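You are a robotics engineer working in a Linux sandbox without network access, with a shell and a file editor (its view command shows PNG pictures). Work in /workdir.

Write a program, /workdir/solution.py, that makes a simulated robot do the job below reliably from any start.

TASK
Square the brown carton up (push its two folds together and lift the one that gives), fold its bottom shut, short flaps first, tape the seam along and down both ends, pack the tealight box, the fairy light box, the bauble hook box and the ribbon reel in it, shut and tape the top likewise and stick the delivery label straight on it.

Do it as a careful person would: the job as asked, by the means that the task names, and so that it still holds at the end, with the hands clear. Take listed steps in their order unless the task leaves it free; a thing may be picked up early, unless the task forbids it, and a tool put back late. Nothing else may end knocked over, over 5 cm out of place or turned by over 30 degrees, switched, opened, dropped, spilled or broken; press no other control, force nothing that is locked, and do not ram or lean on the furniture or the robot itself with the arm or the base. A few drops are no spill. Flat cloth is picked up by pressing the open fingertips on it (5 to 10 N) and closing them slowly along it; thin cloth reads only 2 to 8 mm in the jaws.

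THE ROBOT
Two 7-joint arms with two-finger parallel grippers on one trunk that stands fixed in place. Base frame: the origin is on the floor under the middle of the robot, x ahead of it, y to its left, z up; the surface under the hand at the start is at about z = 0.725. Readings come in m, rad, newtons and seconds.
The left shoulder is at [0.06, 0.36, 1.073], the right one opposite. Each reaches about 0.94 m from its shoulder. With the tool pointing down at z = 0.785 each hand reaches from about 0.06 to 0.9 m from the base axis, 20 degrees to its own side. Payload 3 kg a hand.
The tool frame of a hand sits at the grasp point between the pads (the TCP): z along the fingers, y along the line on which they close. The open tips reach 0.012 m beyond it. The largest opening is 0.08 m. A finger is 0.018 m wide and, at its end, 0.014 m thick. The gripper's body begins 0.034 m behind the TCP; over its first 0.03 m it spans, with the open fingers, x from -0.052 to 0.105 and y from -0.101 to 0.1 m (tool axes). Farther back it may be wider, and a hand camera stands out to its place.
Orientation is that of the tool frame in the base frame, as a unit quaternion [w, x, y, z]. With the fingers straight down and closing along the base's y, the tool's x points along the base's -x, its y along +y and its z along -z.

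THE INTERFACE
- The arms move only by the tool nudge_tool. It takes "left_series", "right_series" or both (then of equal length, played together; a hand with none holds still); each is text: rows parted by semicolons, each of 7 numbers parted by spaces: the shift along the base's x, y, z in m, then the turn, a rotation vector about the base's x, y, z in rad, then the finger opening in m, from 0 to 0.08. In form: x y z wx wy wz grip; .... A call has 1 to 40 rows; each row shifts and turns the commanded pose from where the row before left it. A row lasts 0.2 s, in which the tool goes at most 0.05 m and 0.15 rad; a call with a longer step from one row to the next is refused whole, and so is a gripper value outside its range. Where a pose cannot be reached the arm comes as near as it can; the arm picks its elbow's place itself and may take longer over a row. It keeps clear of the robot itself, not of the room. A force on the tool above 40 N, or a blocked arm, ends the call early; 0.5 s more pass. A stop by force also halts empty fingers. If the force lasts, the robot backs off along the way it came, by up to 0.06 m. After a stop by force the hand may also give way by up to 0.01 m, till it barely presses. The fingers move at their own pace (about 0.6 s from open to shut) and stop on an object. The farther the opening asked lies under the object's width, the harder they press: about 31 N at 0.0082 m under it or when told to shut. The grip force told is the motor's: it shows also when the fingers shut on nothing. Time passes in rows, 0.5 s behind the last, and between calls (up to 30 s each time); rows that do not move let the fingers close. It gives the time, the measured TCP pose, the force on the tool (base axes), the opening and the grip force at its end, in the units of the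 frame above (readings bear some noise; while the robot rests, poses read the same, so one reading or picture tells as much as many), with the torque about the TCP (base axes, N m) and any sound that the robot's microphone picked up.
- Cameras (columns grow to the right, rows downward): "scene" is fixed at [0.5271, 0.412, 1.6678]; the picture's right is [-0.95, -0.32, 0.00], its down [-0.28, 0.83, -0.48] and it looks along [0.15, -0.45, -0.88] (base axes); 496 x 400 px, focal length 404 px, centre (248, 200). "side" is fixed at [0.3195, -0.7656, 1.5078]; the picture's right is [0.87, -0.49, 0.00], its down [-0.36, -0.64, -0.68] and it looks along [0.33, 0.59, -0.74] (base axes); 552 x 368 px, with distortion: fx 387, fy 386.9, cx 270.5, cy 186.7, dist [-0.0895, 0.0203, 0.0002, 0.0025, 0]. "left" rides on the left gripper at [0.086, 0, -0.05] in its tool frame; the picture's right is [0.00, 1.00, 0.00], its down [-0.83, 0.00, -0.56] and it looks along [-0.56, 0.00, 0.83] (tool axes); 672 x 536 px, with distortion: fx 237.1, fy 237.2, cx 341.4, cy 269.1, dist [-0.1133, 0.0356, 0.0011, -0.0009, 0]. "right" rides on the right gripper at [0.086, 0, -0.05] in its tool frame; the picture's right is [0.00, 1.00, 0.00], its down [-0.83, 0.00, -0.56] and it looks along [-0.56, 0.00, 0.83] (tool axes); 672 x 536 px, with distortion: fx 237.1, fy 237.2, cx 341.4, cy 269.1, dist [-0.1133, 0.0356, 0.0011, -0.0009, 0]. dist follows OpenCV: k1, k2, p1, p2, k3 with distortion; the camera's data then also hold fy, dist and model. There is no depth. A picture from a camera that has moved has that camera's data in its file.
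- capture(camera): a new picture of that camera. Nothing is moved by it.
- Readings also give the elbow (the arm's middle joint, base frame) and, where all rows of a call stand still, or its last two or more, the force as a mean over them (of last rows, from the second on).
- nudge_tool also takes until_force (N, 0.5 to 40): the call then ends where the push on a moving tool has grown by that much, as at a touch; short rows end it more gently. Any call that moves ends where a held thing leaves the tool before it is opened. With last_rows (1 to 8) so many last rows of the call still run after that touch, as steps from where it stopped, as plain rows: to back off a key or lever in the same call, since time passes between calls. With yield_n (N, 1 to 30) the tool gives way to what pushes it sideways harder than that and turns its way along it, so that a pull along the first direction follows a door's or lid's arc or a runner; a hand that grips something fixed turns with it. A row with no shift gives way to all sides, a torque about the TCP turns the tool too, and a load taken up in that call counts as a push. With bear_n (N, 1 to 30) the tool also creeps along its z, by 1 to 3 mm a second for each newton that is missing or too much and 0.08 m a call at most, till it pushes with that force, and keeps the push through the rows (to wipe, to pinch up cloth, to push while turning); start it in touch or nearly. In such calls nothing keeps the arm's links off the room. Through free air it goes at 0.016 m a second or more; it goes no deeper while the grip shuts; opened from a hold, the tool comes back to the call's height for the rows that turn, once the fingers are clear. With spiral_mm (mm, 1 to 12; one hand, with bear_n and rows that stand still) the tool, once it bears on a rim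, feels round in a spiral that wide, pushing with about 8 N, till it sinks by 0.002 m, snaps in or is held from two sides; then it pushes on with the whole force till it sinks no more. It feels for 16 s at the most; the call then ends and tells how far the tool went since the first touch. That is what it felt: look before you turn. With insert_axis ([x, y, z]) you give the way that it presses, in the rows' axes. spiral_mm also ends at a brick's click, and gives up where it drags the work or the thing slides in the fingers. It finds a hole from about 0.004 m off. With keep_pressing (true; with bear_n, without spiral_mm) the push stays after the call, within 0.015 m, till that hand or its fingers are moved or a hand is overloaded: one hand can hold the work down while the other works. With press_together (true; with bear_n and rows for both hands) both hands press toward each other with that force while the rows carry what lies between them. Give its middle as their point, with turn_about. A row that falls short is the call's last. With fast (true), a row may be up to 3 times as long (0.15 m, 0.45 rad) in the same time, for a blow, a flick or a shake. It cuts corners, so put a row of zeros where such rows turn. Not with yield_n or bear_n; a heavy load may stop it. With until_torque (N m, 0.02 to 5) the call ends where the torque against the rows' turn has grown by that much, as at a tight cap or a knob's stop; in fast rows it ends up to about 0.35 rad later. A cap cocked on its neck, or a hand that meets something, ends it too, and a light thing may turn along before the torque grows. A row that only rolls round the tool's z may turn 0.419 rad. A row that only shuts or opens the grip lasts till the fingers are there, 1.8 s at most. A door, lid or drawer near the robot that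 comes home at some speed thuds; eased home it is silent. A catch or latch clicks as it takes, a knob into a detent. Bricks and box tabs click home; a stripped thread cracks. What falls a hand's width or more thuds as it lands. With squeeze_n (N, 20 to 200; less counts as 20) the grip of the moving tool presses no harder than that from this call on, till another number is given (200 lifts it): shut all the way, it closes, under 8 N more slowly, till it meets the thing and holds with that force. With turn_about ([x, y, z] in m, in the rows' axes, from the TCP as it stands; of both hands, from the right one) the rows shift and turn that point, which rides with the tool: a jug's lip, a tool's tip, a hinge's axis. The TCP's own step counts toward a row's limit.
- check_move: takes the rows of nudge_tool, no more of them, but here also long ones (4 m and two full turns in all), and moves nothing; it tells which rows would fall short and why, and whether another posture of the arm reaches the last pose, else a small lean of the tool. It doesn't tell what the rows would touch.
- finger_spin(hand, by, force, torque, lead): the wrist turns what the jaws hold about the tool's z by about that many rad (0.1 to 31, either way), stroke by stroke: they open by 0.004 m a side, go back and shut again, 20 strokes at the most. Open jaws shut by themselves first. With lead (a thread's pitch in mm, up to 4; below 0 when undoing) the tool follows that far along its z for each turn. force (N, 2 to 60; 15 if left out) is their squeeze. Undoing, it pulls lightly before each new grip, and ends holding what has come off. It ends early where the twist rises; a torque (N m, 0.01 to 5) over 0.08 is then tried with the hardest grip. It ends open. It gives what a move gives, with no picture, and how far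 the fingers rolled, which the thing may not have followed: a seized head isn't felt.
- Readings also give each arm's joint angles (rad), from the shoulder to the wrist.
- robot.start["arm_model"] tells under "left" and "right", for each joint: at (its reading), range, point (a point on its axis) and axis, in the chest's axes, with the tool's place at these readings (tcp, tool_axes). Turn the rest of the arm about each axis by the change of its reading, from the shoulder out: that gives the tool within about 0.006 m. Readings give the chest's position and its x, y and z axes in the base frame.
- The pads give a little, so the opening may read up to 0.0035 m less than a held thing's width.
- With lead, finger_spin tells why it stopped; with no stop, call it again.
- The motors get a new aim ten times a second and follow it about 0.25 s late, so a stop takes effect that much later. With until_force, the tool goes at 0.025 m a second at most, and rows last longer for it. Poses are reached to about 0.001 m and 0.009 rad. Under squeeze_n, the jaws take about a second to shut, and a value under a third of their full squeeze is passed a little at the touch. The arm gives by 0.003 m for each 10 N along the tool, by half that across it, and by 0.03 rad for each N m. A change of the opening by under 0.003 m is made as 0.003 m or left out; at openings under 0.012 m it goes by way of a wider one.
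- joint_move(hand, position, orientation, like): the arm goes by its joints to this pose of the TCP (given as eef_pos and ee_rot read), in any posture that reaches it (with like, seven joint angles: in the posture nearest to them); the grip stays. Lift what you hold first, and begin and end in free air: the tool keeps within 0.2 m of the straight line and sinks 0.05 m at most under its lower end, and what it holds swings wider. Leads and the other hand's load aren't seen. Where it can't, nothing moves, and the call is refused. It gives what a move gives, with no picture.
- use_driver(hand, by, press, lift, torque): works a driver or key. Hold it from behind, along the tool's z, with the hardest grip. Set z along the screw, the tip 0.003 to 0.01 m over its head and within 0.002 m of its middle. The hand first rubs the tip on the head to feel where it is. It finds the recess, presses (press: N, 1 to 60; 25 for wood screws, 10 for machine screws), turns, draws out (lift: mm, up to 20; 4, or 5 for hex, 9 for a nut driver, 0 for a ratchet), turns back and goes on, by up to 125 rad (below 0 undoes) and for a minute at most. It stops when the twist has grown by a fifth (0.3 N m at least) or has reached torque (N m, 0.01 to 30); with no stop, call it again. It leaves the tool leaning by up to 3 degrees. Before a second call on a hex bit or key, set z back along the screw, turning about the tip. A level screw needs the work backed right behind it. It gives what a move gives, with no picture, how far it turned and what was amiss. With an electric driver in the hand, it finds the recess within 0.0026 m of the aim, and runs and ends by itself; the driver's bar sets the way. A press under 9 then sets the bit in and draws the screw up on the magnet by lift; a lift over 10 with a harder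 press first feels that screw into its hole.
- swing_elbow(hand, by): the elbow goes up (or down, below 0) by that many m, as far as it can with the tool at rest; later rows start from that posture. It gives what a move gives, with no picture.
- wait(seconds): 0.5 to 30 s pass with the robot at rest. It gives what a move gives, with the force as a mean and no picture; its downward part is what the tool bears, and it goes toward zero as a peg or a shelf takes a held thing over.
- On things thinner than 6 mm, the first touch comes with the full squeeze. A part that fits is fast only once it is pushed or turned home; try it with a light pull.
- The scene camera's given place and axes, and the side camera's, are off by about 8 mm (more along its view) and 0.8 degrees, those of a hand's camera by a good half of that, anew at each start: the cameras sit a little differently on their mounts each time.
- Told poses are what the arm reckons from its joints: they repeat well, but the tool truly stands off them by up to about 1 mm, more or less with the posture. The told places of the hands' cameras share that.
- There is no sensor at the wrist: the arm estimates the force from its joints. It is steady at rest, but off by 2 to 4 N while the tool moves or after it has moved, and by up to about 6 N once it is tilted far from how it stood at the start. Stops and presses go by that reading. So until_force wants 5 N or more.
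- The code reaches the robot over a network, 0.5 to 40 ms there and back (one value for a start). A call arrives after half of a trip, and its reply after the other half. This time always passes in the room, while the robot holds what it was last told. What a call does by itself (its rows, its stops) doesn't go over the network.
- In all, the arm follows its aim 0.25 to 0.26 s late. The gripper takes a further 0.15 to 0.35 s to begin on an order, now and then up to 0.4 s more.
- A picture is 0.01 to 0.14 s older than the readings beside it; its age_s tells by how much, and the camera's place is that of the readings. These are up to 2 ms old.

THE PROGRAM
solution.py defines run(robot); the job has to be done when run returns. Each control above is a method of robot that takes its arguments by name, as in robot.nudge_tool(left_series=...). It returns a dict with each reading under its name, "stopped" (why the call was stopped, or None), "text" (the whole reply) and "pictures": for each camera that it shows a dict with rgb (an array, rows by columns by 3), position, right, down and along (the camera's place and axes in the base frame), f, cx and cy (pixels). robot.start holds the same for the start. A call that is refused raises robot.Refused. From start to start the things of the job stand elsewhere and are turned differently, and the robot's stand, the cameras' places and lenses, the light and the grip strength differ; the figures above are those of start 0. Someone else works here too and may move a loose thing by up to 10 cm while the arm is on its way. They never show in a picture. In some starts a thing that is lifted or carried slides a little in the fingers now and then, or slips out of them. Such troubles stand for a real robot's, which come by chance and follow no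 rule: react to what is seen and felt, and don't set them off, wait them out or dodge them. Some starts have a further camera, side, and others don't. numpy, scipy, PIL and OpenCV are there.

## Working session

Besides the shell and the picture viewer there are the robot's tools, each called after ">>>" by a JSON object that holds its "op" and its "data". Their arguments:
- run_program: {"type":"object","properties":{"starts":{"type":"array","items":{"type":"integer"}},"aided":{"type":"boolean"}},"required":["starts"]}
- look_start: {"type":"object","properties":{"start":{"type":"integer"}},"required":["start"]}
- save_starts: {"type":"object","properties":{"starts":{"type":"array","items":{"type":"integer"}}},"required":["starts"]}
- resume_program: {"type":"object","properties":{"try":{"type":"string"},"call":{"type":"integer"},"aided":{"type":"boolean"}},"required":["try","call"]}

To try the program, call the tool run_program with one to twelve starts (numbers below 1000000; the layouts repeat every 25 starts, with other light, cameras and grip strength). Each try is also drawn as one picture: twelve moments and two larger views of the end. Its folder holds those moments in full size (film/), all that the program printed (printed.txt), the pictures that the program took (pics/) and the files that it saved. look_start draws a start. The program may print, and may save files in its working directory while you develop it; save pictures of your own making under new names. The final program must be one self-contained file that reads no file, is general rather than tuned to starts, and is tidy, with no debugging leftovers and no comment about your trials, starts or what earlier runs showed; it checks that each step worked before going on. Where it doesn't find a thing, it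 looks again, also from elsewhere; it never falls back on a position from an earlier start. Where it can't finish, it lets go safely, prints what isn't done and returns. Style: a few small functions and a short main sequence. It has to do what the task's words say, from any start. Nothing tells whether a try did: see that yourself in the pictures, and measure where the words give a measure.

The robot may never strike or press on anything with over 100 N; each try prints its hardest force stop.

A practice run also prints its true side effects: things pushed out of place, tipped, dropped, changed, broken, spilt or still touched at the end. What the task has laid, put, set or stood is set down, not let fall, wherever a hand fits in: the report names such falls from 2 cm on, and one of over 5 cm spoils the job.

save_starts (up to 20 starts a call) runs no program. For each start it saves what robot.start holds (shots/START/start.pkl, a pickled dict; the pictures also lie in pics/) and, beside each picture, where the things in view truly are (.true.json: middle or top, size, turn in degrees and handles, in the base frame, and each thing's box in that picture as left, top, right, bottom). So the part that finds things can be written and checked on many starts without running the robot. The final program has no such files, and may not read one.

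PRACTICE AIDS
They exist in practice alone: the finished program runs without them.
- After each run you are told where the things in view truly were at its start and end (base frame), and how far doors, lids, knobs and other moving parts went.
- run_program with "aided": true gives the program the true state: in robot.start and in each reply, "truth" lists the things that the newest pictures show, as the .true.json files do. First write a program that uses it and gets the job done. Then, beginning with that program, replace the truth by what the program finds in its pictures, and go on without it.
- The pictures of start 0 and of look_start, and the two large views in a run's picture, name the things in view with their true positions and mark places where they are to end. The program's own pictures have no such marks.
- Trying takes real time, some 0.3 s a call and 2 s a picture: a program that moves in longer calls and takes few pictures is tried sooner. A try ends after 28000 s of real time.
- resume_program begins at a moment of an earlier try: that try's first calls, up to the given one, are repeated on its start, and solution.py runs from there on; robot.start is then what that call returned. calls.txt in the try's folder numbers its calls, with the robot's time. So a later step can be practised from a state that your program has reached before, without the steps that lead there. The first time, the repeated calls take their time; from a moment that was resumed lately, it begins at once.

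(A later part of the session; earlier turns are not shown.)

View /tmp/a.png

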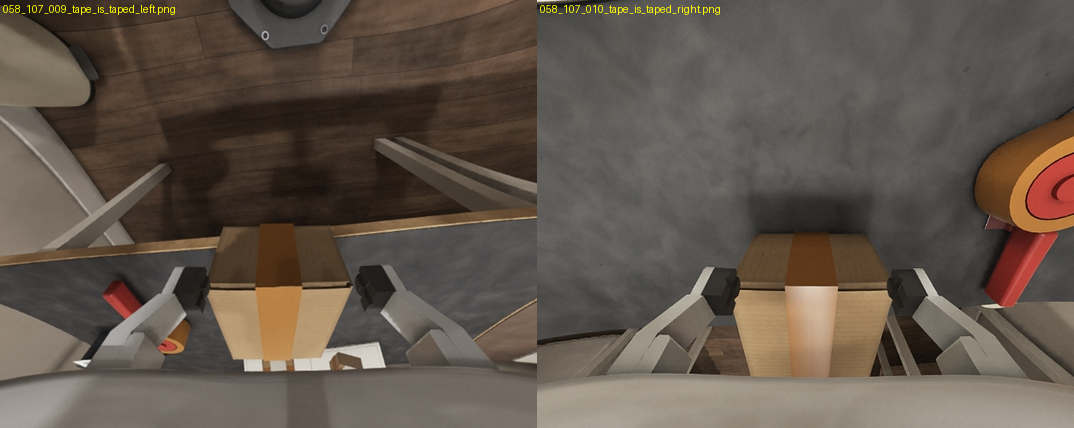

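```bash
cd /workdir && ls && wc -l src/*.py && cat src/1_core.py
```

```text
__pycache__
dev
dry.py
dryall.sh
ed.py
fake.py
geo.py
guns.json
kin.py
leaf.py
lk.py
mk.sh
mont.py
old
pics
runs
shots
solution.py
src
src_056
start0
t105.py
tab.py
tlie.py
v
vt.py
  223 src/1_core.py
  143 src/2_shapes.py
  368 src/3_sight.py
  766 src/4_steps.py
   73 src/5_main.py
   48 src/6_dev.py
 1621 total
"""Square a flat carton up, tape its bottom, pack four goods in it, tape its top and label it.

Lengths are in metres and angles in degrees. A spot is (x, y, yaw) on the table; the steps give their
poses in the frame of the spot at which the hand cameras have just seen the thing.
"""
import itertools
from collections import namedtuple
from contextlib import suppress

import cv2
import numpy as np
from scipy.spatial.transform import Rotation

X, Y, Z = np.eye(3)
DOWN = np.diag([-1.0, 1.0, -1.0])
SIDE = {'left': 1, 'right': -1}
TABLE = 0.725
TIP = 0.012                      # fingertips beyond the grasp point
FINGER = 0.009                   # half the width of a finger
SHOULDER = np.array([0.06, 0.36, 1.073])
WORK = np.array([0.646, -0.14, -7.0])    # where both hands reach all round the carton
EASY_POSTURE = [0, 0, 0, 2.1, 0, 1, 0]

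Pose = namedtuple('Pose', 'p R grip')


class Trouble(Exception):
    """A move or a step did not go as planned."""


def require(condition, complaint):
    if not condition:
        raise Trouble(complaint)


# ---------------------------------------------------------------- geometry

def vec(*values):
    return np.array(values, float)


def sin(angle):
    return np.sin(np.radians(angle))


def cos(angle):
    return np.cos(np.radians(angle))


def rot(axis, angle):
    return cv2.Rodrigues(np.radians(angle) * np.asarray(axis, float))[0]


def wrap(angle, period=360):
    return (angle + period / 2) % period - period / 2


def aim(yaw, lean=0, toward=0):
    """Fingers down and turned by yaw, the wrist leaning toward the given compass direction."""
    return rot(rot(Z, toward) @ Y, lean) @ rot(Z, yaw) @ DOWN


def tip(point, R, grip=None):
    """The pose that has its fingertips at the point."""
    return Pose(np.asarray(point, float) - TIP * R[:, 2], R, grip)


def shifted(pose, by, grip=None):
    return Pose(pose.p + by, pose.R, pose.grip if grip is None else grip)


def at(spot, points):
    """Points given in the frame of a spot, in the base frame."""
    return np.asarray(points) @ rot(Z, spot[2]).T + vec(spot[0], spot[1], 0)


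def seen_from(spot, points):
    """Points given in the base frame, in the frame of a spot."""
    return (np.asarray(points) - vec(spot[0], spot[1], 0)) @ rot(Z, spot[2])


def placed(spot, pose):
    return Pose(at(spot, pose.p), rot(Z, spot[2]) @ pose.R, pose.grip)


def apart(spot, other):
    """How far two spots differ, a turn counting as its arc at 0.1 m."""
    return np.hypot(*(spot[:2] - other[:2])) + 0.1 * abs(np.radians(wrap(spot[2] - other[2])))


def swing_and_twist(hand, R):
    """Split an orientation into a lean from straight down and a roll within the wrist's range."""
    axis = np.cross(-Z, R[:, 2])
    lean = np.degrees(np.arctan2(np.linalg.norm(axis), -R[2, 2]))
    swing = axis * lean / max(np.linalg.norm(axis), 1e-9)
    rest = rot(swing, -1) @ R @ DOWN
    middle = SIDE[hand] * (-60 + 0.75 * lean)
    return np.r_[swing, middle + wrap(np.degrees(np.arctan2(rest[1, 0], rest[0, 0])) - middle)]


def between(hand, start, end, count):
    """Evenly spaced poses from start to end that never roll the wrist past its stop."""
    first, last = swing_and_twist(hand, start.R), swing_and_twist(hand, end.R)
    for share in np.linspace(0, 1, count + 1)[1:]:
        turn = first + share * (last - first)
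        yield Pose(start.p + share * (end.p - start.p), rot(turn[:3], 1) @ aim(turn[3]), end.grip)


# ---------------------------------------------------------------- moving

class Arms:
    """Plays lists of poses on one arm or on both together."""

    def __init__(self, robot):
        self.robot = robot
        self.readings = robot.start
        self.held = {}           # for a hand: what it holds, and its pose in that thing's frame
        self.heard = '' #D
        self.goal = {hand: self.pose(hand)._replace(grip=0.08) for hand in SIDE}

    def pose(self, hand):
        w, x, y, z = self.readings[hand + '_ee_rot']
        return Pose(np.array(self.readings[hand + '_eef_pos']), Rotation.from_quat([x, y, z, w]).as_matrix(), None)

    def force(self, hand):
        return np.array(self.readings[hand + '_ft_force'])

    def width(self, hand):
        return self.readings[hand + '_width']

    def note(self, reply):
        self.readings = reply
        self.heard += ' '.join(line for line in reply['text'].split('\n') if 'heard' in line) #D

    def wait(self, seconds):
        self.note(self.robot.wait(seconds=seconds))

    def paths(self, ways, step, turn):
        """Cut the ways into rows of the same number, from the present goals on; a hand that holds a thing stays shut."""
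        paths = {hand: [self.goal[hand]] for hand in ways}
        for ends in itertools.zip_longest(*ways.values()):
            legs, count = {}, 1
            for hand, end in zip(ways, ends):
                start = paths[hand][-1]
                end = end or start
                if end.grip is None or hand in self.held:
                    end = end._replace(grip=start.grip)
                change = swing_and_twist(hand, end.R) - swing_and_twist(hand, start.R)
                angle = np.linalg.norm(change[:3]) + abs(change[3])
                count = max(count, np.linalg.norm(end.p - start.p) / step, angle / turn)
                legs[hand] = (start, end)
            for hand, leg in legs.items():
                paths[hand] += between(hand, *leg, int(np.ceil(count - 1e-6)))
        return paths

    @staticmethod
    def series(paths):
        def row(a, b):
            turn = Rotation.from_matrix(b.R @ a.R.T).as_rotvec()
            return ' '.join(f'{value:.6f}' for value in (*(b.p.round(4) - a.p.round(4)), *turn, np.clip(b.grip, 0, 0.08)))
        return {hand + '_series': '; '.join(map(row, path, path[1:])) for hand, path in paths.items()}

    def move(self, spot=(0, 0, 0), left=(), right=(), step=0.045, turn=8, **options):
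        """Follow the poses, given in the frame of the spot. Returns whether a touch ended the move."""
        ways = {hand: [placed(spot, pose) for pose in way] for hand, way in zip(SIDE, (left, right)) if way}
        paths = self.paths(ways, step, turn)
        for first in range(0, len(next(iter(paths.values()))) - 1, 40):
            part = {hand: path[first:first + 41] for hand, path in paths.items()}
            self.note(self.robot.nudge_tool(**self.series(part), **options))
            reply = self.readings
            fault = reply['stopped'] or next((l for l in reply['text'].split('\n') if 'out of reach' in l), None)
            for hand, path in part.items():
                strayed = fault or 'bear_n' in options
                self.goal[hand] = self.pose(hand)._replace(grip=path[-1].grip) if strayed else path[-1]
            if fault and 'until_force' in options and 'as much as was asked' in fault:
                return True
            if fault and 'left the tool' in fault:
                self.held.clear()
            require(not fault, fault)
        return False

    def shift(self, hand, by, grip=None, **options):
        return self.move(**{hand: [shifted(self.goal[hand], by, grip)]}, **options)

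    def hold(self, hand, name, grasp, squeeze):
        self.shift(hand, 0 * Z, 0, squeeze_n=squeeze)
        self.held[hand] = (name, grasp)

    def let_go(self, hand, opening):
        self.held.pop(hand, None)
        self.shift(hand, 0 * Z, opening)

    def route(self, hand, end, height):
        """Up to the height, across, and down to the end."""
        start = self.goal[hand]
        return [shifted(start, max(0, height - start.p[2]) * Z), shifted(end, max(0, height - end.p[2]) * Z), end]

    def travel(self, spot=(0, 0, 0), height=1.06, turn=8, **ends):
        self.move(turn=turn, **{hand: self.route(hand, placed(spot, end), height) for hand, end in ends.items()})
        self.settle(*ends)

    def settle(self, *hands):
        """Take over the measured pose of hands in free air, so that the rows' small errors do not add up."""
        for hand in hands:
            self.goal[hand] = self.pose(hand)._replace(grip=self.goal[hand].grip)

    def tangled(self, hand, limit=1.6):
        """Whether the shoulder has flipped into its mirrored posture, in which the elbow gets in the way."""
        angles = self.readings[hand + '_joint angles']
        return max(abs(angles[0]), abs(angles[2]), abs(angles[4])) > limit

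    def untangle(self, hand, pose):
        """Go by the joints to the pose, in the plain posture."""
        x, y, z, w = Rotation.from_matrix(pose.R).as_quat()
        self.note(self.robot.joint_move(hand=hand, position=list(map(float, pose.p)), like=EASY_POSTURE,
                                        orientation=list(map(float, (w, x, y, z)))))
        self.settle(hand)

    def reaches(self, hand, way):
        paths = self.paths({hand: way}, step=0.25, turn=30)
        return 'every row is in reach' in self.robot.check_move(**self.series(paths))['text']
```

```bash
cd /workdir && cat src/2_shapes.py
```

```text
# ---------------------------------------------------------------- shapes
# A shape is a list of prisms, and a prism is an array of its two end polygons.

CARD = 0.0035
LENGTH, WIDTH, HEIGHT, FLAP = 0.22, 0.15, 0.102, 0.0755     # from crease to crease
STEP = 0.004                     # the short flaps' creases lie this much nearer to the middle
FOLD = (LENGTH + WIDTH) / 2      # from the middle of the flat carton to either fold
GOODS = {'tealight box': (0.118, 0.042, 0.036), 'fairy light box': (0.085, 0.05, 0.04),
         'bauble hook box': (0.065, 0.045, 0.025), 'ribbon reel': (0.056, 0.056, 0.03)}
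LABEL = (0.114, 0.076)
FEEDER = TABLE + 0.075
HANDLE = vec(-0.0774, -0.0254, TABLE + 0.029)                # where the tape gun is gripped, from its roll's middle
ROLLER = vec(0.1044, -0.0596, TABLE + 0.029)
ROLLER_RADIUS = 0.012

# The tape gun lies hub up, but may fall on any side: for each lie its turn and the height of its roll's middle.
HUB_UP, HUB_DOWN, ON_ROLL, ON_ROLLER = range(4)
LIES = [(np.eye(3), 0.029), (rot(X, 180), 0.029), (rot(Y, -20.7) @ rot(X, -90), 0.0528), (rot(Y, -6.9) @ rot(X, 90), 0.0587)]

# The squared carton turns about its cross axis by quarters; each stance has its own middle height.
FLAT, ON_END, BOTTOM_UP, ON_OTHER_END, UPRIGHT = range(5)
MIDDLE = TABLE + vec(CARD, LENGTH / 2 + CARD, HEIGHT / 2 + FLAP, LENGTH / 2 + CARD, (HEIGHT + CARD) / 2)
OUTWARD = (-X, X, Y, -Y)         # near, far, left and right wall
SHORT, LONG = slice(1, 3), slice(3, 5)    # the flaps in a form
SPLAYED = vec(0, -46, -46, -55, -55)

# The hand as boxes in the tool frame: body, cable block, camera, camera stalk and wrist.
HAND = [((-0.02, -0.102, -0.06), (0.02, 0.102, -0.034)), ((-0.031, -0.102, -0.125), (0.031, 0.102, -0.06)),
        ((-0.052, -0.015, -0.08), (0, 0.015, -0.045)), ((0.068, -0.013, -0.075), (0.105, 0.013, -0.04)),
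        ((0, -0.013, -0.085), (0.105, 0.013, -0.06)), ((-0.055, -0.055, -0.3), (0.055, 0.055, -0.1))]


def slab(corner, a, b, c):
    ring = corner + np.array([0 * a, a, a + b, b])
    return np.array([ring, ring + c])


def block(x, y, z):
    """A box between the given limits."""
    return slab(vec(x[0], y[0], z[0]), (x[1] - x[0]) * X, (y[1] - y[0]) * Y, (z[1] - z[0]) * Z)


def drum(x, y, radius, z):
    angles = np.arange(0, 360, 18)
    return np.array([np.c_[x + radius * cos(angles), y + radius * sin(angles), 0 * angles + level] for level in z])


def flat_shape():
    long, short = HEIGHT / 2 + FLAP, HEIGHT / 2 + FLAP - STEP
    return [block((-long, long), (FOLD - LENGTH, FOLD), (TABLE, TABLE + CARD)),
            block((-long, long), (-FOLD, LENGTH - FOLD), (TABLE + 0.009, TABLE + 0.0125)),
            block((-short, short), (-FOLD, FOLD), (TABLE + 0.003, TABLE + 0.0085))]


def carton_shape(stance, form):
    """The squared carton. Its form is its shear and the angles of the flaps at the end that is (or will next be) up."""
    shear, lower = form[0], 90 if stance >= ON_OTHER_END else 0
    shape = []
    for out, upper in zip(OUTWARD, form[1:]):
        is_long = abs(out[1])
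        along = np.cross(Z, out) * (LENGTH if is_long else WIDTH)
        corner = out * (WIDTH if is_long else LENGTH) / 2 - along / 2
        half = HEIGHT / 2 - (0 if is_long else STEP)
        shape.append(slab(corner - half * Z, along, 2 * half * Z, CARD * out))
        for up, angle in ((Z, upper), (-Z, lower)):
            flap, face = up * cos(angle) - out * sin(angle), out * cos(angle) + up * sin(angle)
            shape.append(slab(corner + half * up + CARD / 2 * (out - face), along, FLAP * flap, CARD * face))
    skew = np.array([[cos(shear), 0, 0], [sin(shear), 1, 0], [0, 0, 1]])
    if stance in (BOTTOM_UP, UPRIGHT):
        return [prism @ skew + MIDDLE[stance] * Z for prism in shape]
    return [prism @ (rot(Y, -90) @ skew).T + (TABLE + CARD + LENGTH / 2 * cos(shear)) * Z for prism in shape]


def good_shape(name):
    length, width, height = GOODS[name]
    if length == width:
        return [drum(0, 0, width / 2, (TABLE, TABLE + height))]
    return [block((-length / 2, length / 2), (-width / 2, width / 2), (TABLE, TABLE + height))]


def in_lie(lie, points):
    """Where points of the gun as it lies hub up are in another lie."""
    turn, height = LIES[lie]
    return (points - HANDLE * Z) @ turn.T + (TABLE + height) * Z


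def gun_shape(lie):
    """Its roll, its handle and its nose."""
    return [in_lie(lie, prism) for prism in (drum(0, 0, 0.0528, (TABLE + 0.005, TABLE + 0.053)),
                                             block((-0.1874, -0.0644), (-0.0364, -0.0144), (TABLE + 0.014, TABLE + 0.044)),
                                             block((0.036, 0.117), (-0.071, -0.018), (TABLE, TABLE + 0.058)))]


def label_shape():
    return [block((-LABEL[0] / 2, LABEL[0] / 2), (-LABEL[1] / 2, LABEL[1] / 2), (FEEDER - 0.0002, FEEDER))]


def cloud(shape, spacing=0.012):
    """Points all over the shape's side faces and its two ends."""
    points = []
    for prism in shape:
        axis = prism.mean(axis=1, keepdims=True).repeat(prism.shape[1], axis=1)
        for inner, outer in ((prism[0], prism[1]), (axis[0], prism[0]), (axis[1], prism[1])):
            for a, b, c, d in zip(inner, outer, np.roll(inner, 1, 0), np.roll(outer, 1, 0)):
                u = np.linspace(0, 1, 2 + int(np.linalg.norm(b - a) / spacing))[:, None, None]
                v = np.linspace(0, 1, 2 + int(np.linalg.norm(d - b) / spacing))[None, :, None]
                points.append(((a + u * (b - a)) * (1 - v) + (c + u * (d - c)) * v).reshape(-1, 3))
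    return np.unique(np.concatenate(points).round(3), axis=0)


def gap(points, boxes):
    """The least distance from the points to the boxes; negative where one is inside."""
    beyond = [np.maximum(low - points, points - high) for low, high in np.array(boxes)]
    return min((np.linalg.norm(np.maximum(d, 0), axis=1) + np.minimum(d.max(axis=1), 0)).min() for d in beyond)


def wrist(hand, pose):
    """The middle of the wrist, and the way from there to the shoulder."""
    middle = pose.p - 0.21 * pose.R[:, 2]
    return middle, SHOULDER * (1, SIDE[hand], 1) - middle


def hand_gap(hand, pose, points):
    """How near the hand and the joint behind it come to the points or to the table."""
    middle, back = wrist(hand, pose)
    back -= (back @ pose.R[:, 2]) * pose.R[:, 2]
    joint = np.linalg.norm(points - middle - 0.088 * back / np.linalg.norm(back), axis=1).min() - 0.085
    outer = pose.grip / 2 + 0.014
    fingers = [((-FINGER, -outer, -0.01), (FINGER, outer, TIP)), ((-0.011, -outer - 0.012, -0.034), (0.011, outer + 0.012, -0.01))]
    lowest = pose.p[2] + (np.array(HAND) * pose.R[2]).min(axis=1).sum(axis=1).min()
    return min(gap((points - pose.p) @ pose.R, HAND + fingers), joint, lowest - TABLE - 0.004)


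def hand_shape(pose, opening):
    """What the hand's body and fingers hide from a camera."""
    shape = [block(*zip(*box)) for box in HAND[:2]]
    for side in (1, -1):
        inner = side * opening / 2
        shape.append(block((-0.01, 0.01), (inner, inner + side * 0.016), (-0.012, TIP + 0.001)))
        shape.append(slab(vec(-0.012, inner, -0.006), 0.024 * X, side * 0.018 * Y, vec(0, side * 0.012, -0.034)))
    return [prism @ pose.R.T + pose.p for prism in shape]
```

```bash
cd /workdir && cat src/3_sight.py
```

```text
# ---------------------------------------------------------------- seeing

# Each colour's hue (the direction of log R/G and log B/G), the tolerance of that, and its least saturation.
HUES = {'card': (-61, 16, 0.2), 'red': (-4, 26, 0.4), 'red or amber': (-35, 70, 0.8),
        'green': (-140, 40, 0.14), 'blue': (138, 40, 0.12)}
GLOSSY = ('green', 'blue')       # these show white where they glare
COLOURS = {'carton': 'card', 'tape gun': 'red', 'label': 'paper', 'tealight box': 'green', 'fairy light box': 'blue',
           'ribbon reel': 'red', 'bauble hook box': 'white'}
HANDLE_SECTION = [*itertools.product((-0.011, 0.011), (-0.0125, 0.0125)), *itertools.product((-0.0074, 0.0074), (-0.016, 0.016))]
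# Things of which only some parts show the colour.
MARKS = {'tape gun': [drum(0.002, 0.0015, 0.0384, (TABLE + 0.0535, TABLE + 0.054)),
                      np.array([[(x, -0.0256 + y, TABLE + 0.029 + z) for y, z in HANDLE_SECTION] for x in (-0.186, -0.061)])],
         'ribbon reel': [drum(0, 0, 0.024, (TABLE + 0.0298, TABLE + 0.03))],
         'bauble hook box': [block((-0.0325, 0.0325), (-0.0225, 0.0225), (TABLE + 0.0248, TABLE + 0.025))]}
# For a search: the size of the patch of colour, the turn after which it looks the same, and the area.
GOODS_AREA = (0.48, 1.02, -0.42, 0.47)
SEARCH = {'carton': (0.25, 180, (0.5, 0.9, -0.45, 0.1)), 'tape gun': (0.07, 360, (0.5, 1.1, -0.8, 0.05)),
          'label': (0.09, 180, (0.55, 1.05, -0.85, -0.35)), 'tealight box': (0.07, 180, GOODS_AREA),
          'fairy light box': (0.06, 180, GOODS_AREA), 'bauble hook box': (0.05, 180, GOODS_AREA), 'ribbon reel': (0.05, 1, GOODS_AREA)}
Sighting = namedtuple('Sighting', 'quality spot form')
CLEAR = 1.3                      # the quality of a sighting that is beyond doubt
FLAP_DOUBT = 150                 # pixels of card in the wrong place
LOOSE_MOUNT = vec(0.004, 0.004, 0.005, 0.5, 0.5, 0.5)


def quality(sighting):
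    return sighting.quality


def looseness(name):
    """How far a rough spot of the thing may be off; the round reel has no yaw to fit."""
    return vec(0.01, 0.01, 0 if name == 'ribbon reel' else 5)


def ramp(value, low, high):
    return np.clip((value - low) / (high - low), 0, 1)


def sample(image, pixels):
    """The image's values at an array of pixel places; zero outside it."""
    places = np.clip(pixels, -9, 9999).astype(np.float32)
    return cv2.remap(image, places.reshape(len(places), -1, 2), None, cv2.INTER_LINEAR).reshape(places.shape[:-1] + image.shape[2:])


class View:
    """A picture of a hand's camera, freed of distortion. The mount corrects the camera's told place."""

    def __init__(self, picture, mount):
        self.lens = np.array([[picture['f'], 0, picture['cx']], [0, picture.get('fy', picture['f']), picture['cy']], [0, 0, 1]])
        flat = cv2.undistort(picture['rgb'], self.lens, np.array(picture.get('dist', np.zeros(5)), float))
        self.rgb = cv2.GaussianBlur(flat.astype(np.float32), (0, 0), 0.7)
        self.axes = np.c_[picture['right'], picture['down'], picture['along']]
        self.place, self.mount = np.array(picture['position']), mount
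        self.free = np.pad(np.ones(np.array(flat.shape[:2]) // 2 - 6, np.uint8), 3)
        self.grey, self.maps = None, {}

    def screen(self, shape):
        """Leave out what the shape hides."""
        self.free[cv2.dilate(self.shadow(shape), np.ones((9, 9))) > 0] = 0

    def project(self, points):
        """Pixels, and depths along the camera's axis."""
        local = ((points - self.place) @ self.axes - self.mount[:3]) @ rot(self.mount[3:], 1)
        return local @ self.lens[:2].T / np.maximum(local[..., 2:], 0.01), local[..., 2]

    def shadow(self, shape):
        """What the shape covers, at half the picture's size."""
        mask = np.zeros_like(self.free)
        for prism in shape:
            pixels, depth = self.project(prism.reshape(-1, 3))
            if depth.max() > 0.02:
                cv2.fillConvexPoly(mask, cv2.convexHull((4 * pixels - 2).round().astype(np.int32)), 1, shift=3)
        return mask

    def sees(self, pixels):
        return sample(self.free, pixels / 2) > 0

    def table_grey(self):
        pixels, _ = self.project(grid(0.58, 0.92, -0.7, 0.38, 0.01, TABLE).reshape(-1, 3))
        colours = sample(self.rgb, pixels)[self.sees(pixels)]
        near = np.abs(np.log((colours + 1) / np.median(colours, axis=0))).max(axis=1) < 0.3
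        return np.median(colours[near], axis=0)

    def likeness(self, colour):
        """From 0 to 1, how much each pixel is of the colour; at half the picture's size."""
        if colour not in self.maps:
            tone = np.log((cv2.resize(self.rgb, self.free.shape[::-1], interpolation=cv2.INTER_AREA) + 4) / (self.grey + 4))
            red, blue = tone[..., 0] - tone[..., 1], tone[..., 2] - tone[..., 1]
            like = ramp(tone.mean(axis=2), 0.3, 0.7)
            if colour in ('white', 'paper'):
                like *= ramp(np.hypot(red, blue), 0.4, 0.27)
            elif colour != 'light':
                hue, tolerance, least = HUES[colour]
                off = abs(wrap(np.degrees(np.arctan2(blue, red)) - hue))
                like = ramp(off, tolerance, tolerance / 2) * ramp(np.hypot(red, blue), 0.75 * least, 1.15 * least)
            self.maps[colour] = like.astype(np.float32)
        return self.maps[colour]

    def likeness_at(self, colour, pixels):
        return sample(self.likeness(colour), pixels / 2 - 0.25)

    def fill(self, shape, colour):
        """The number of pixels in the shape's outline and the colour's sum over them; the same for a rim round it."""
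        mask = self.shadow(shape)
        zones = mask & self.free, (cv2.dilate(mask, np.ones((7, 7))) - mask) & self.free
        maps = self.likeness(colour), self.likeness('light' if colour == 'white' else colour)
        return np.array([cv2.countNonZero(zone) * vec(1, cv2.mean(like, zone)[0]) for like, zone in zip(maps, zones)])

    def shows_tape(self, points, across):
        """For each point on the card, whether a strip through it looks unlike the bare card on both sides."""
        offsets = vec(-0.016, -0.01, 0.01, 0.016, -0.045, -0.038, 0.038, 0.045)
        pixels, depth = self.project(points[:, None] + offsets[:, None] * across)
        tone = np.log(sample(self.rgb, pixels) + 4)
        change = np.median(tone[:, :4], axis=1) - np.median(tone[:, 4:], axis=1)
        self.signal = np.where((self.sees(pixels) & (depth > 0.03)).all(axis=1), np.maximum(change[:, 0] - change[:, 2], change.min(axis=1)), np.nan) #D
        tinted, glaring = change[:, 0] - change[:, 2] > 0.2, change.min(axis=1) > 0.2
        return (self.sees(pixels) & (depth > 0.03)).all(axis=1) & (tinted | glaring)

    def outline(self, shape):
        """Places along the shape's outline: the weights that mix each from its corners, and the outward directions."""
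        corners = np.concatenate([prism.reshape(-1, 3) for prism in shape])
        pixels, depth = self.project(corners)
        pick, mixes, normals, first = np.eye(len(corners)), [], [], 0
        for prism in shape:
            hull = first + cv2.convexHull(pixels[first:first + prism.size // 3].astype(np.float32), returnPoints=False).ravel()
            first += prism.size // 3
            for a, b in zip(hull, np.roll(hull, -1)):
                along = pixels[b] - pixels[a]
                count = int(np.clip(np.linalg.norm(along) / 6, 1, 40))
                share = (np.arange(count)[:, None] + 0.5) / count
                mixes.append(pick[a] * (1 - share) + pick[b] * share)
                normals.append(np.tile(vec(along[1], -along[0]) / (np.linalg.norm(along) + 1e-9), (count, 1)))
        mix, normal = np.concatenate(mixes), np.concatenate(normals)
        places, depth = self.project(mix @ corners)
        keep = self.sees(places) & (depth > 0.03) & (sample(self.shadow(shape), (places + 4 * normal) / 2) == 0)
        return mix[keep], normal[keep], places[keep]

    def edges(self, places, normal, colour, reach):
        """How far along each direction the colour's edge lies; nan where there is none within reach."""
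        steps = np.arange(-reach - 3, reach + 3.1, 0.25)
        line = places[:, None] + steps[:, None] * normal[:, None]
        rgb, like = sample(self.rgb, line), self.likeness_at(colour, line)
        if colour in GLOSSY:
            like = np.maximum(like, 0.5 * self.likeness_at('white', line))
        change = np.linalg.norm(rgb[:, 16:-8] - rgb[:, 8:-16], axis=2)
        inside, outside, steps = like[:, :-24], like[:, 24:], steps[12:-12]
        rough = (change * (inside + 0.1) * (1.2 - outside) * np.exp(-(steps / reach) ** 2 / 2)).argmax(axis=1)
        best = np.where(abs(steps - steps[rough, None]) <= 1, change, 0).argmax(axis=1)
        rows = np.arange(len(places))
        return np.where((change[rows, best] > 8) & (inside[rows, best] > 0.2) & (abs(steps[best]) < reach), steps[best], np.nan)


def grid(x_from, x_to, y_from, y_to, step, z):
    x, y = np.mgrid[x_from:x_to:step, y_from:y_to:step]
    return np.dstack([x, y, z + 0 * x])


def overlap(views, shape, colour):
    """A score that peaks where the colour fills the shape, and the colour's contrast across the outline."""
    (area, inside), (rim_area, outside) = sum(view.fill(shape, colour) for view in views)
    return inside - 0.4 * area - 0.5 * outside, inside / (area + 10) - outside / (rim_area + 1)


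def climb(score, values, steps):
    """Change the values in place, one by one and in ever smaller steps, as long as the score grows."""
    best = score()
    for scale in (1, 0.5, 0.25):
        for _ in range(8):
            before = best
            for index, way in itertools.product(np.flatnonzero(steps), (scale, -scale)):
                values[index] += way * steps[index]
                now = score()
                if now > best:
                    best = now
                else:
                    values[index] -= way * steps[index]
            if best == before:
                break


def fit_edges(views, things, values, spreads, reaches=(7, 4, 2.5)):
    """Change the values in place until the outlines of the things, each a shape's function and a colour, lie on edges.

    Returns the share of the outlines that does.
    """
    cuts = np.cumsum([len(array) for array in values])[:-1]
    guess, spread = np.concatenate(values), np.concatenate(spreads)
    state = np.zeros(len(guess))

    def misses(state, matches):
        for array, part in zip(values, np.split(guess + state * spread, cuts)):
            array[:] = part
        corners = [np.concatenate([prism.reshape(-1, 3) for prism in shape_of()]) for shape_of, _ in things]
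        return np.concatenate([[]] + [((view.project(mix @ corners[index])[0] - aims) * normal).sum(axis=1)
                                      for view, index, mix, normal, aims in matches])

    for reach in reaches:
        matches, total = [], 5
        for view, (index, (shape_of, colour)) in itertools.product(views, enumerate(things)):
            mix, normal, places = view.outline(shape_of())
            if len(places):
                offset = view.edges(places, normal, colour, reach)
                found = ~np.isnan(offset)
                matches.append((view, index, mix[found], normal[found], (places + offset[:, None] * normal)[found]))
                total += len(places)
        miss = misses(state, matches)
        slopes = np.array([(misses(state + 0.01 * unit, matches) - miss) / 0.01 for unit in np.eye(len(state))]).T
        step = 0 * state
        for scale in np.linspace(reach, reach / 5, 8):
            weighted = slopes.T / (1 + ((miss + slopes @ step) / scale) ** 2) ** 2 / 4
            step = -np.linalg.solve(weighted @ slopes + np.eye(len(state)), weighted @ miss + state)
        state += step
        miss = misses(state, matches)
    return (abs(miss) < 1.5).sum() / total


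def likely_spots(views, colour, level, size, area):
    """Where on a level plane a patch of the colour of about that size stands out most."""
    places = grid(*area, 0.005, level)
    seen, colours = 0.5, 0
    for view in views:
        pixels, depth = view.project(places)
        shown = view.sees(pixels) & (depth > 0.03)
        seen, colours = seen + shown, colours + shown * view.likeness_at(colour, pixels)
    border = cv2.BORDER_CONSTANT if size > 0.1 else cv2.BORDER_REFLECT      # a large patch all but fills its area
    inner, outer = (cv2.GaussianBlur(colours / seen, (0, 0), size * share / 0.005, borderType=border) for share in (0.3, 0.8))
    height = inner - 1.6 * outer
    peaks = (height == cv2.dilate(height, np.ones((7, 7)))) & (height > 0.3 * height.max()) & (height > 0.02)
    return places[peaks][np.argsort(-height[peaks])[:5], :2]


class Bench:
    """The arms, and what the hand cameras have shown of the things on the table."""

    def __init__(self, robot):
        self.robot, self.arms = robot, Arms(robot)
        self.mounts, self.grey = {hand: np.zeros(6) for hand in SIDE}, {}
        self.stance, self.form, self.lie = FLAT, np.zeros(5), HUB_UP
        self.spot = {}           # the things on the table
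        self.stowed = set()      # what is in or on the carton
        self.home = None         # where the tape gun belongs

    def shape(self, name, form=None):
        if name == 'carton':
            return flat_shape() if self.stance == FLAT else carton_shape(self.stance, self.form if form is None else form)
        return good_shape(name) if name in GOODS else gun_shape(self.lie) if name == 'tape gun' else label_shape()

    def points_of(self, name):
        return at(self.spot[name], cloud(self.shape(name)))

    def points(self, *but):
        return np.concatenate([np.zeros((0, 3))] + [self.points_of(name) for name in self.spot if name not in but])

    def colour(self, name):
        return 'red or amber' if name == 'tape gun' and self.lie != HUB_UP else COLOURS[name]

    def marks(self, name, spot, form=None, raised=0):
        """The parts of the thing that show its colour, were it at the spot."""
        parts = self.shape(name)[:2] if self.colour(name) != COLOURS[name] else MARKS.get(name) or self.shape(name, form)
        return [at(spot, prism) + raised * Z for prism in parts]

    def view(self, hand):
        view = View(self.robot.capture(camera=hand)['pictures'][hand], self.mounts[hand])
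        for each in SIDE:
            pose = self.arms.pose(each)
            view.screen(hand_shape(pose, self.arms.width(each)))
            if each in self.arms.held:
                name, grasp = self.arms.held[each]
                view.screen([(prism - grasp.p) @ grasp.R @ pose.R.T + pose.p for prism in self.shape(name)])
        if hand not in self.grey:
            self.grey[hand] = view.table_grey()
        view.grey = self.grey[hand]
        return view

    def fit(self, name, views, spot, form, raised=0):
        """Fit the thing's outline to the edges in the pictures, from the spot and the form on."""
        spot, form, colour, bends = spot.copy(), form.copy(), self.colour(name), np.zeros(5)
        if name == 'carton' and self.stance != FLAT:
            bends[0] = 6 if self.stance == ON_END else 1
            bends[1:] = (form[1:] < 80) * (self.stance in (BOTTOM_UP, UPRIGHT)) * (8 if len(views) > 1 else 2)
        things = [(lambda: self.marks(name, spot, form, raised), colour)]
        on_edges = fit_edges(views, things, [spot, form], [0.4 * looseness(name), bends])
        return Sighting(on_edges + overlap(views, things[0][0](), colour)[1], spot, form)

    def roam(self, name, views, spot, form, raised=0):
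        """Move the outline onto the nearest patch of the thing's colour and fit it there."""
        spot = spot.copy()
        climb(lambda: overlap(views, self.marks(name, spot, form, raised), self.colour(name))[0], spot, 1.4 * looseness(name))
        starts = [vec(*at(spot, along * X)[:2], spot[2]) for along in (0, 0.007, -0.007, 0.014, -0.014)]
        return max((self.fit(name, views, start, form, raised) for start in starts), key=quality)

    def guesses(self, name, views, area, raised=0):
        """The spots in the area at which the thing most likely is."""
        size, period, _ = SEARCH[name]
        colour, scored = self.colour(name), []
        level = self.marks(name, 0 * Z, raised=raised)[0][..., 2].max()
        for place in likely_spots(views, colour, level, size, area):
            spots = [vec(*place, yaw) for yaw in np.arange(-period / 2, period / 2, 15)]
            scores = [overlap(views, self.marks(name, spot, raised=raised), colour)[0] for spot in spots]
            scored.append((max(scores), spots[np.argmax(scores)]))
        return [spot for _, spot in sorted(scored, key=lambda pair: -pair[0])[:3]]

    def sight(self, name, views, spot, form, area=None, raised=0):
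        """The best sighting at or near the spot, or else anywhere in the area."""
        best = Sighting(0, spot, form)
        if spot is not None:
            best = self.fit(name, views, spot, form, raised)
            best = max(best, self.roam(name, views, spot, form, raised), key=lambda other: other.quality + 0.04 * (other is best))
        if area and best.quality < CLEAR:
            best = max([best] + [self.roam(name, views, guess, form, raised) for guess in self.guesses(name, views, area, raised)], key=quality)
        print('   sight', name, len(views), round(best.quality, 2), best.spot is None or best.spot.round(4), best.form.round() if name == 'carton' else '') #D
        return best

    def seen_form(self, views, spot, form):
        """The carton's form, with any flap put right that the views clearly show at another angle."""
        for index in range(1, 5):
            forms = [np.where(np.arange(5) == index, angle, form) for angle in (form[index], -55, -25, 0, 50, 90)]
            scores = [overlap(views, self.marks('carton', spot, other), 'card')[0] for other in forms]
            if max(scores) > scores[0] + FLAP_DOUBT:
                form = forms[np.argmax(scores)]
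        return form

    def find_lie(self, views, area):
        """Tell on which side the gun lies."""
        qualities = []
        for self.lie in range(len(LIES)):
            qualities.append(self.sight('tape gun', views, None, self.form, area).quality)
            if qualities[HUB_UP] > CLEAR:
                break
        self.lie = int(np.argmax(qualities))

    def find(self, name, views, area=None):
        """Take the thing's spot from the views; returns whether they show it."""
        if name != 'carton' and self.stance != FLAT:
            for view in views:
                view.screen(self.marks('carton', self.spot['carton']))
        if name == 'tape gun' and area and self.home is not None:
            self.find_lie(views, area)
        best = self.sight(name, views, self.spot.get(name), self.form, area)
        if name == 'carton' and self.stance in (BOTTOM_UP, UPRIGHT) and len(views) > 1:
            spot = best.spot if best.quality > CLEAR else self.spot[name]
            form = self.seen_form(views, spot, best.form)
            if form is not best.form:
                best = max(best, self.sight(name, views, spot, form), key=quality)
        found = best.quality > (0.85 if COLOURS[name] in HUES else 1.05)
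        if found:
            self.spot[name], self.form = best.spot, best.form
        return found

    def look(self, name, *hands):
        """Find the thing again with these hands' cameras; returns its spot."""
        require(self.find(name, [self.view(hand) for hand in hands]), f'the {name} is not where it was')
        return self.spot[name]

    def stays(self, name, hand):
        """Whether the thing, though partly hidden, is still seen at its spot."""
        seen = self.sight(name, [self.view(hand)], self.spot[name], self.form)
        return seen.quality > 0.6 and apart(seen.spot, self.spot[name]) < 0.014

    def calibrate(self, views):
        """Correct the cameras' mounts so that all views agree on the things that are easy to tell."""
        found = {name: self.sight(name, views, None, self.form, SEARCH[name][2]) for name in COLOURS if name != 'bauble hook box'}
        spots = {name: sighting.spot for name, sighting in found.items() if sighting.quality > 0.75}
        things = [(lambda name=name: self.marks(name, spots[name]), COLOURS[name]) for name in spots]
        fit_edges(views, things, [*spots.values(), *self.mounts.values()], [*map(looseness, spots), LOOSE_MOUNT, LOOSE_MOUNT],
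                  reaches=(8, 6, 5, 4, 3, 2.5))
```

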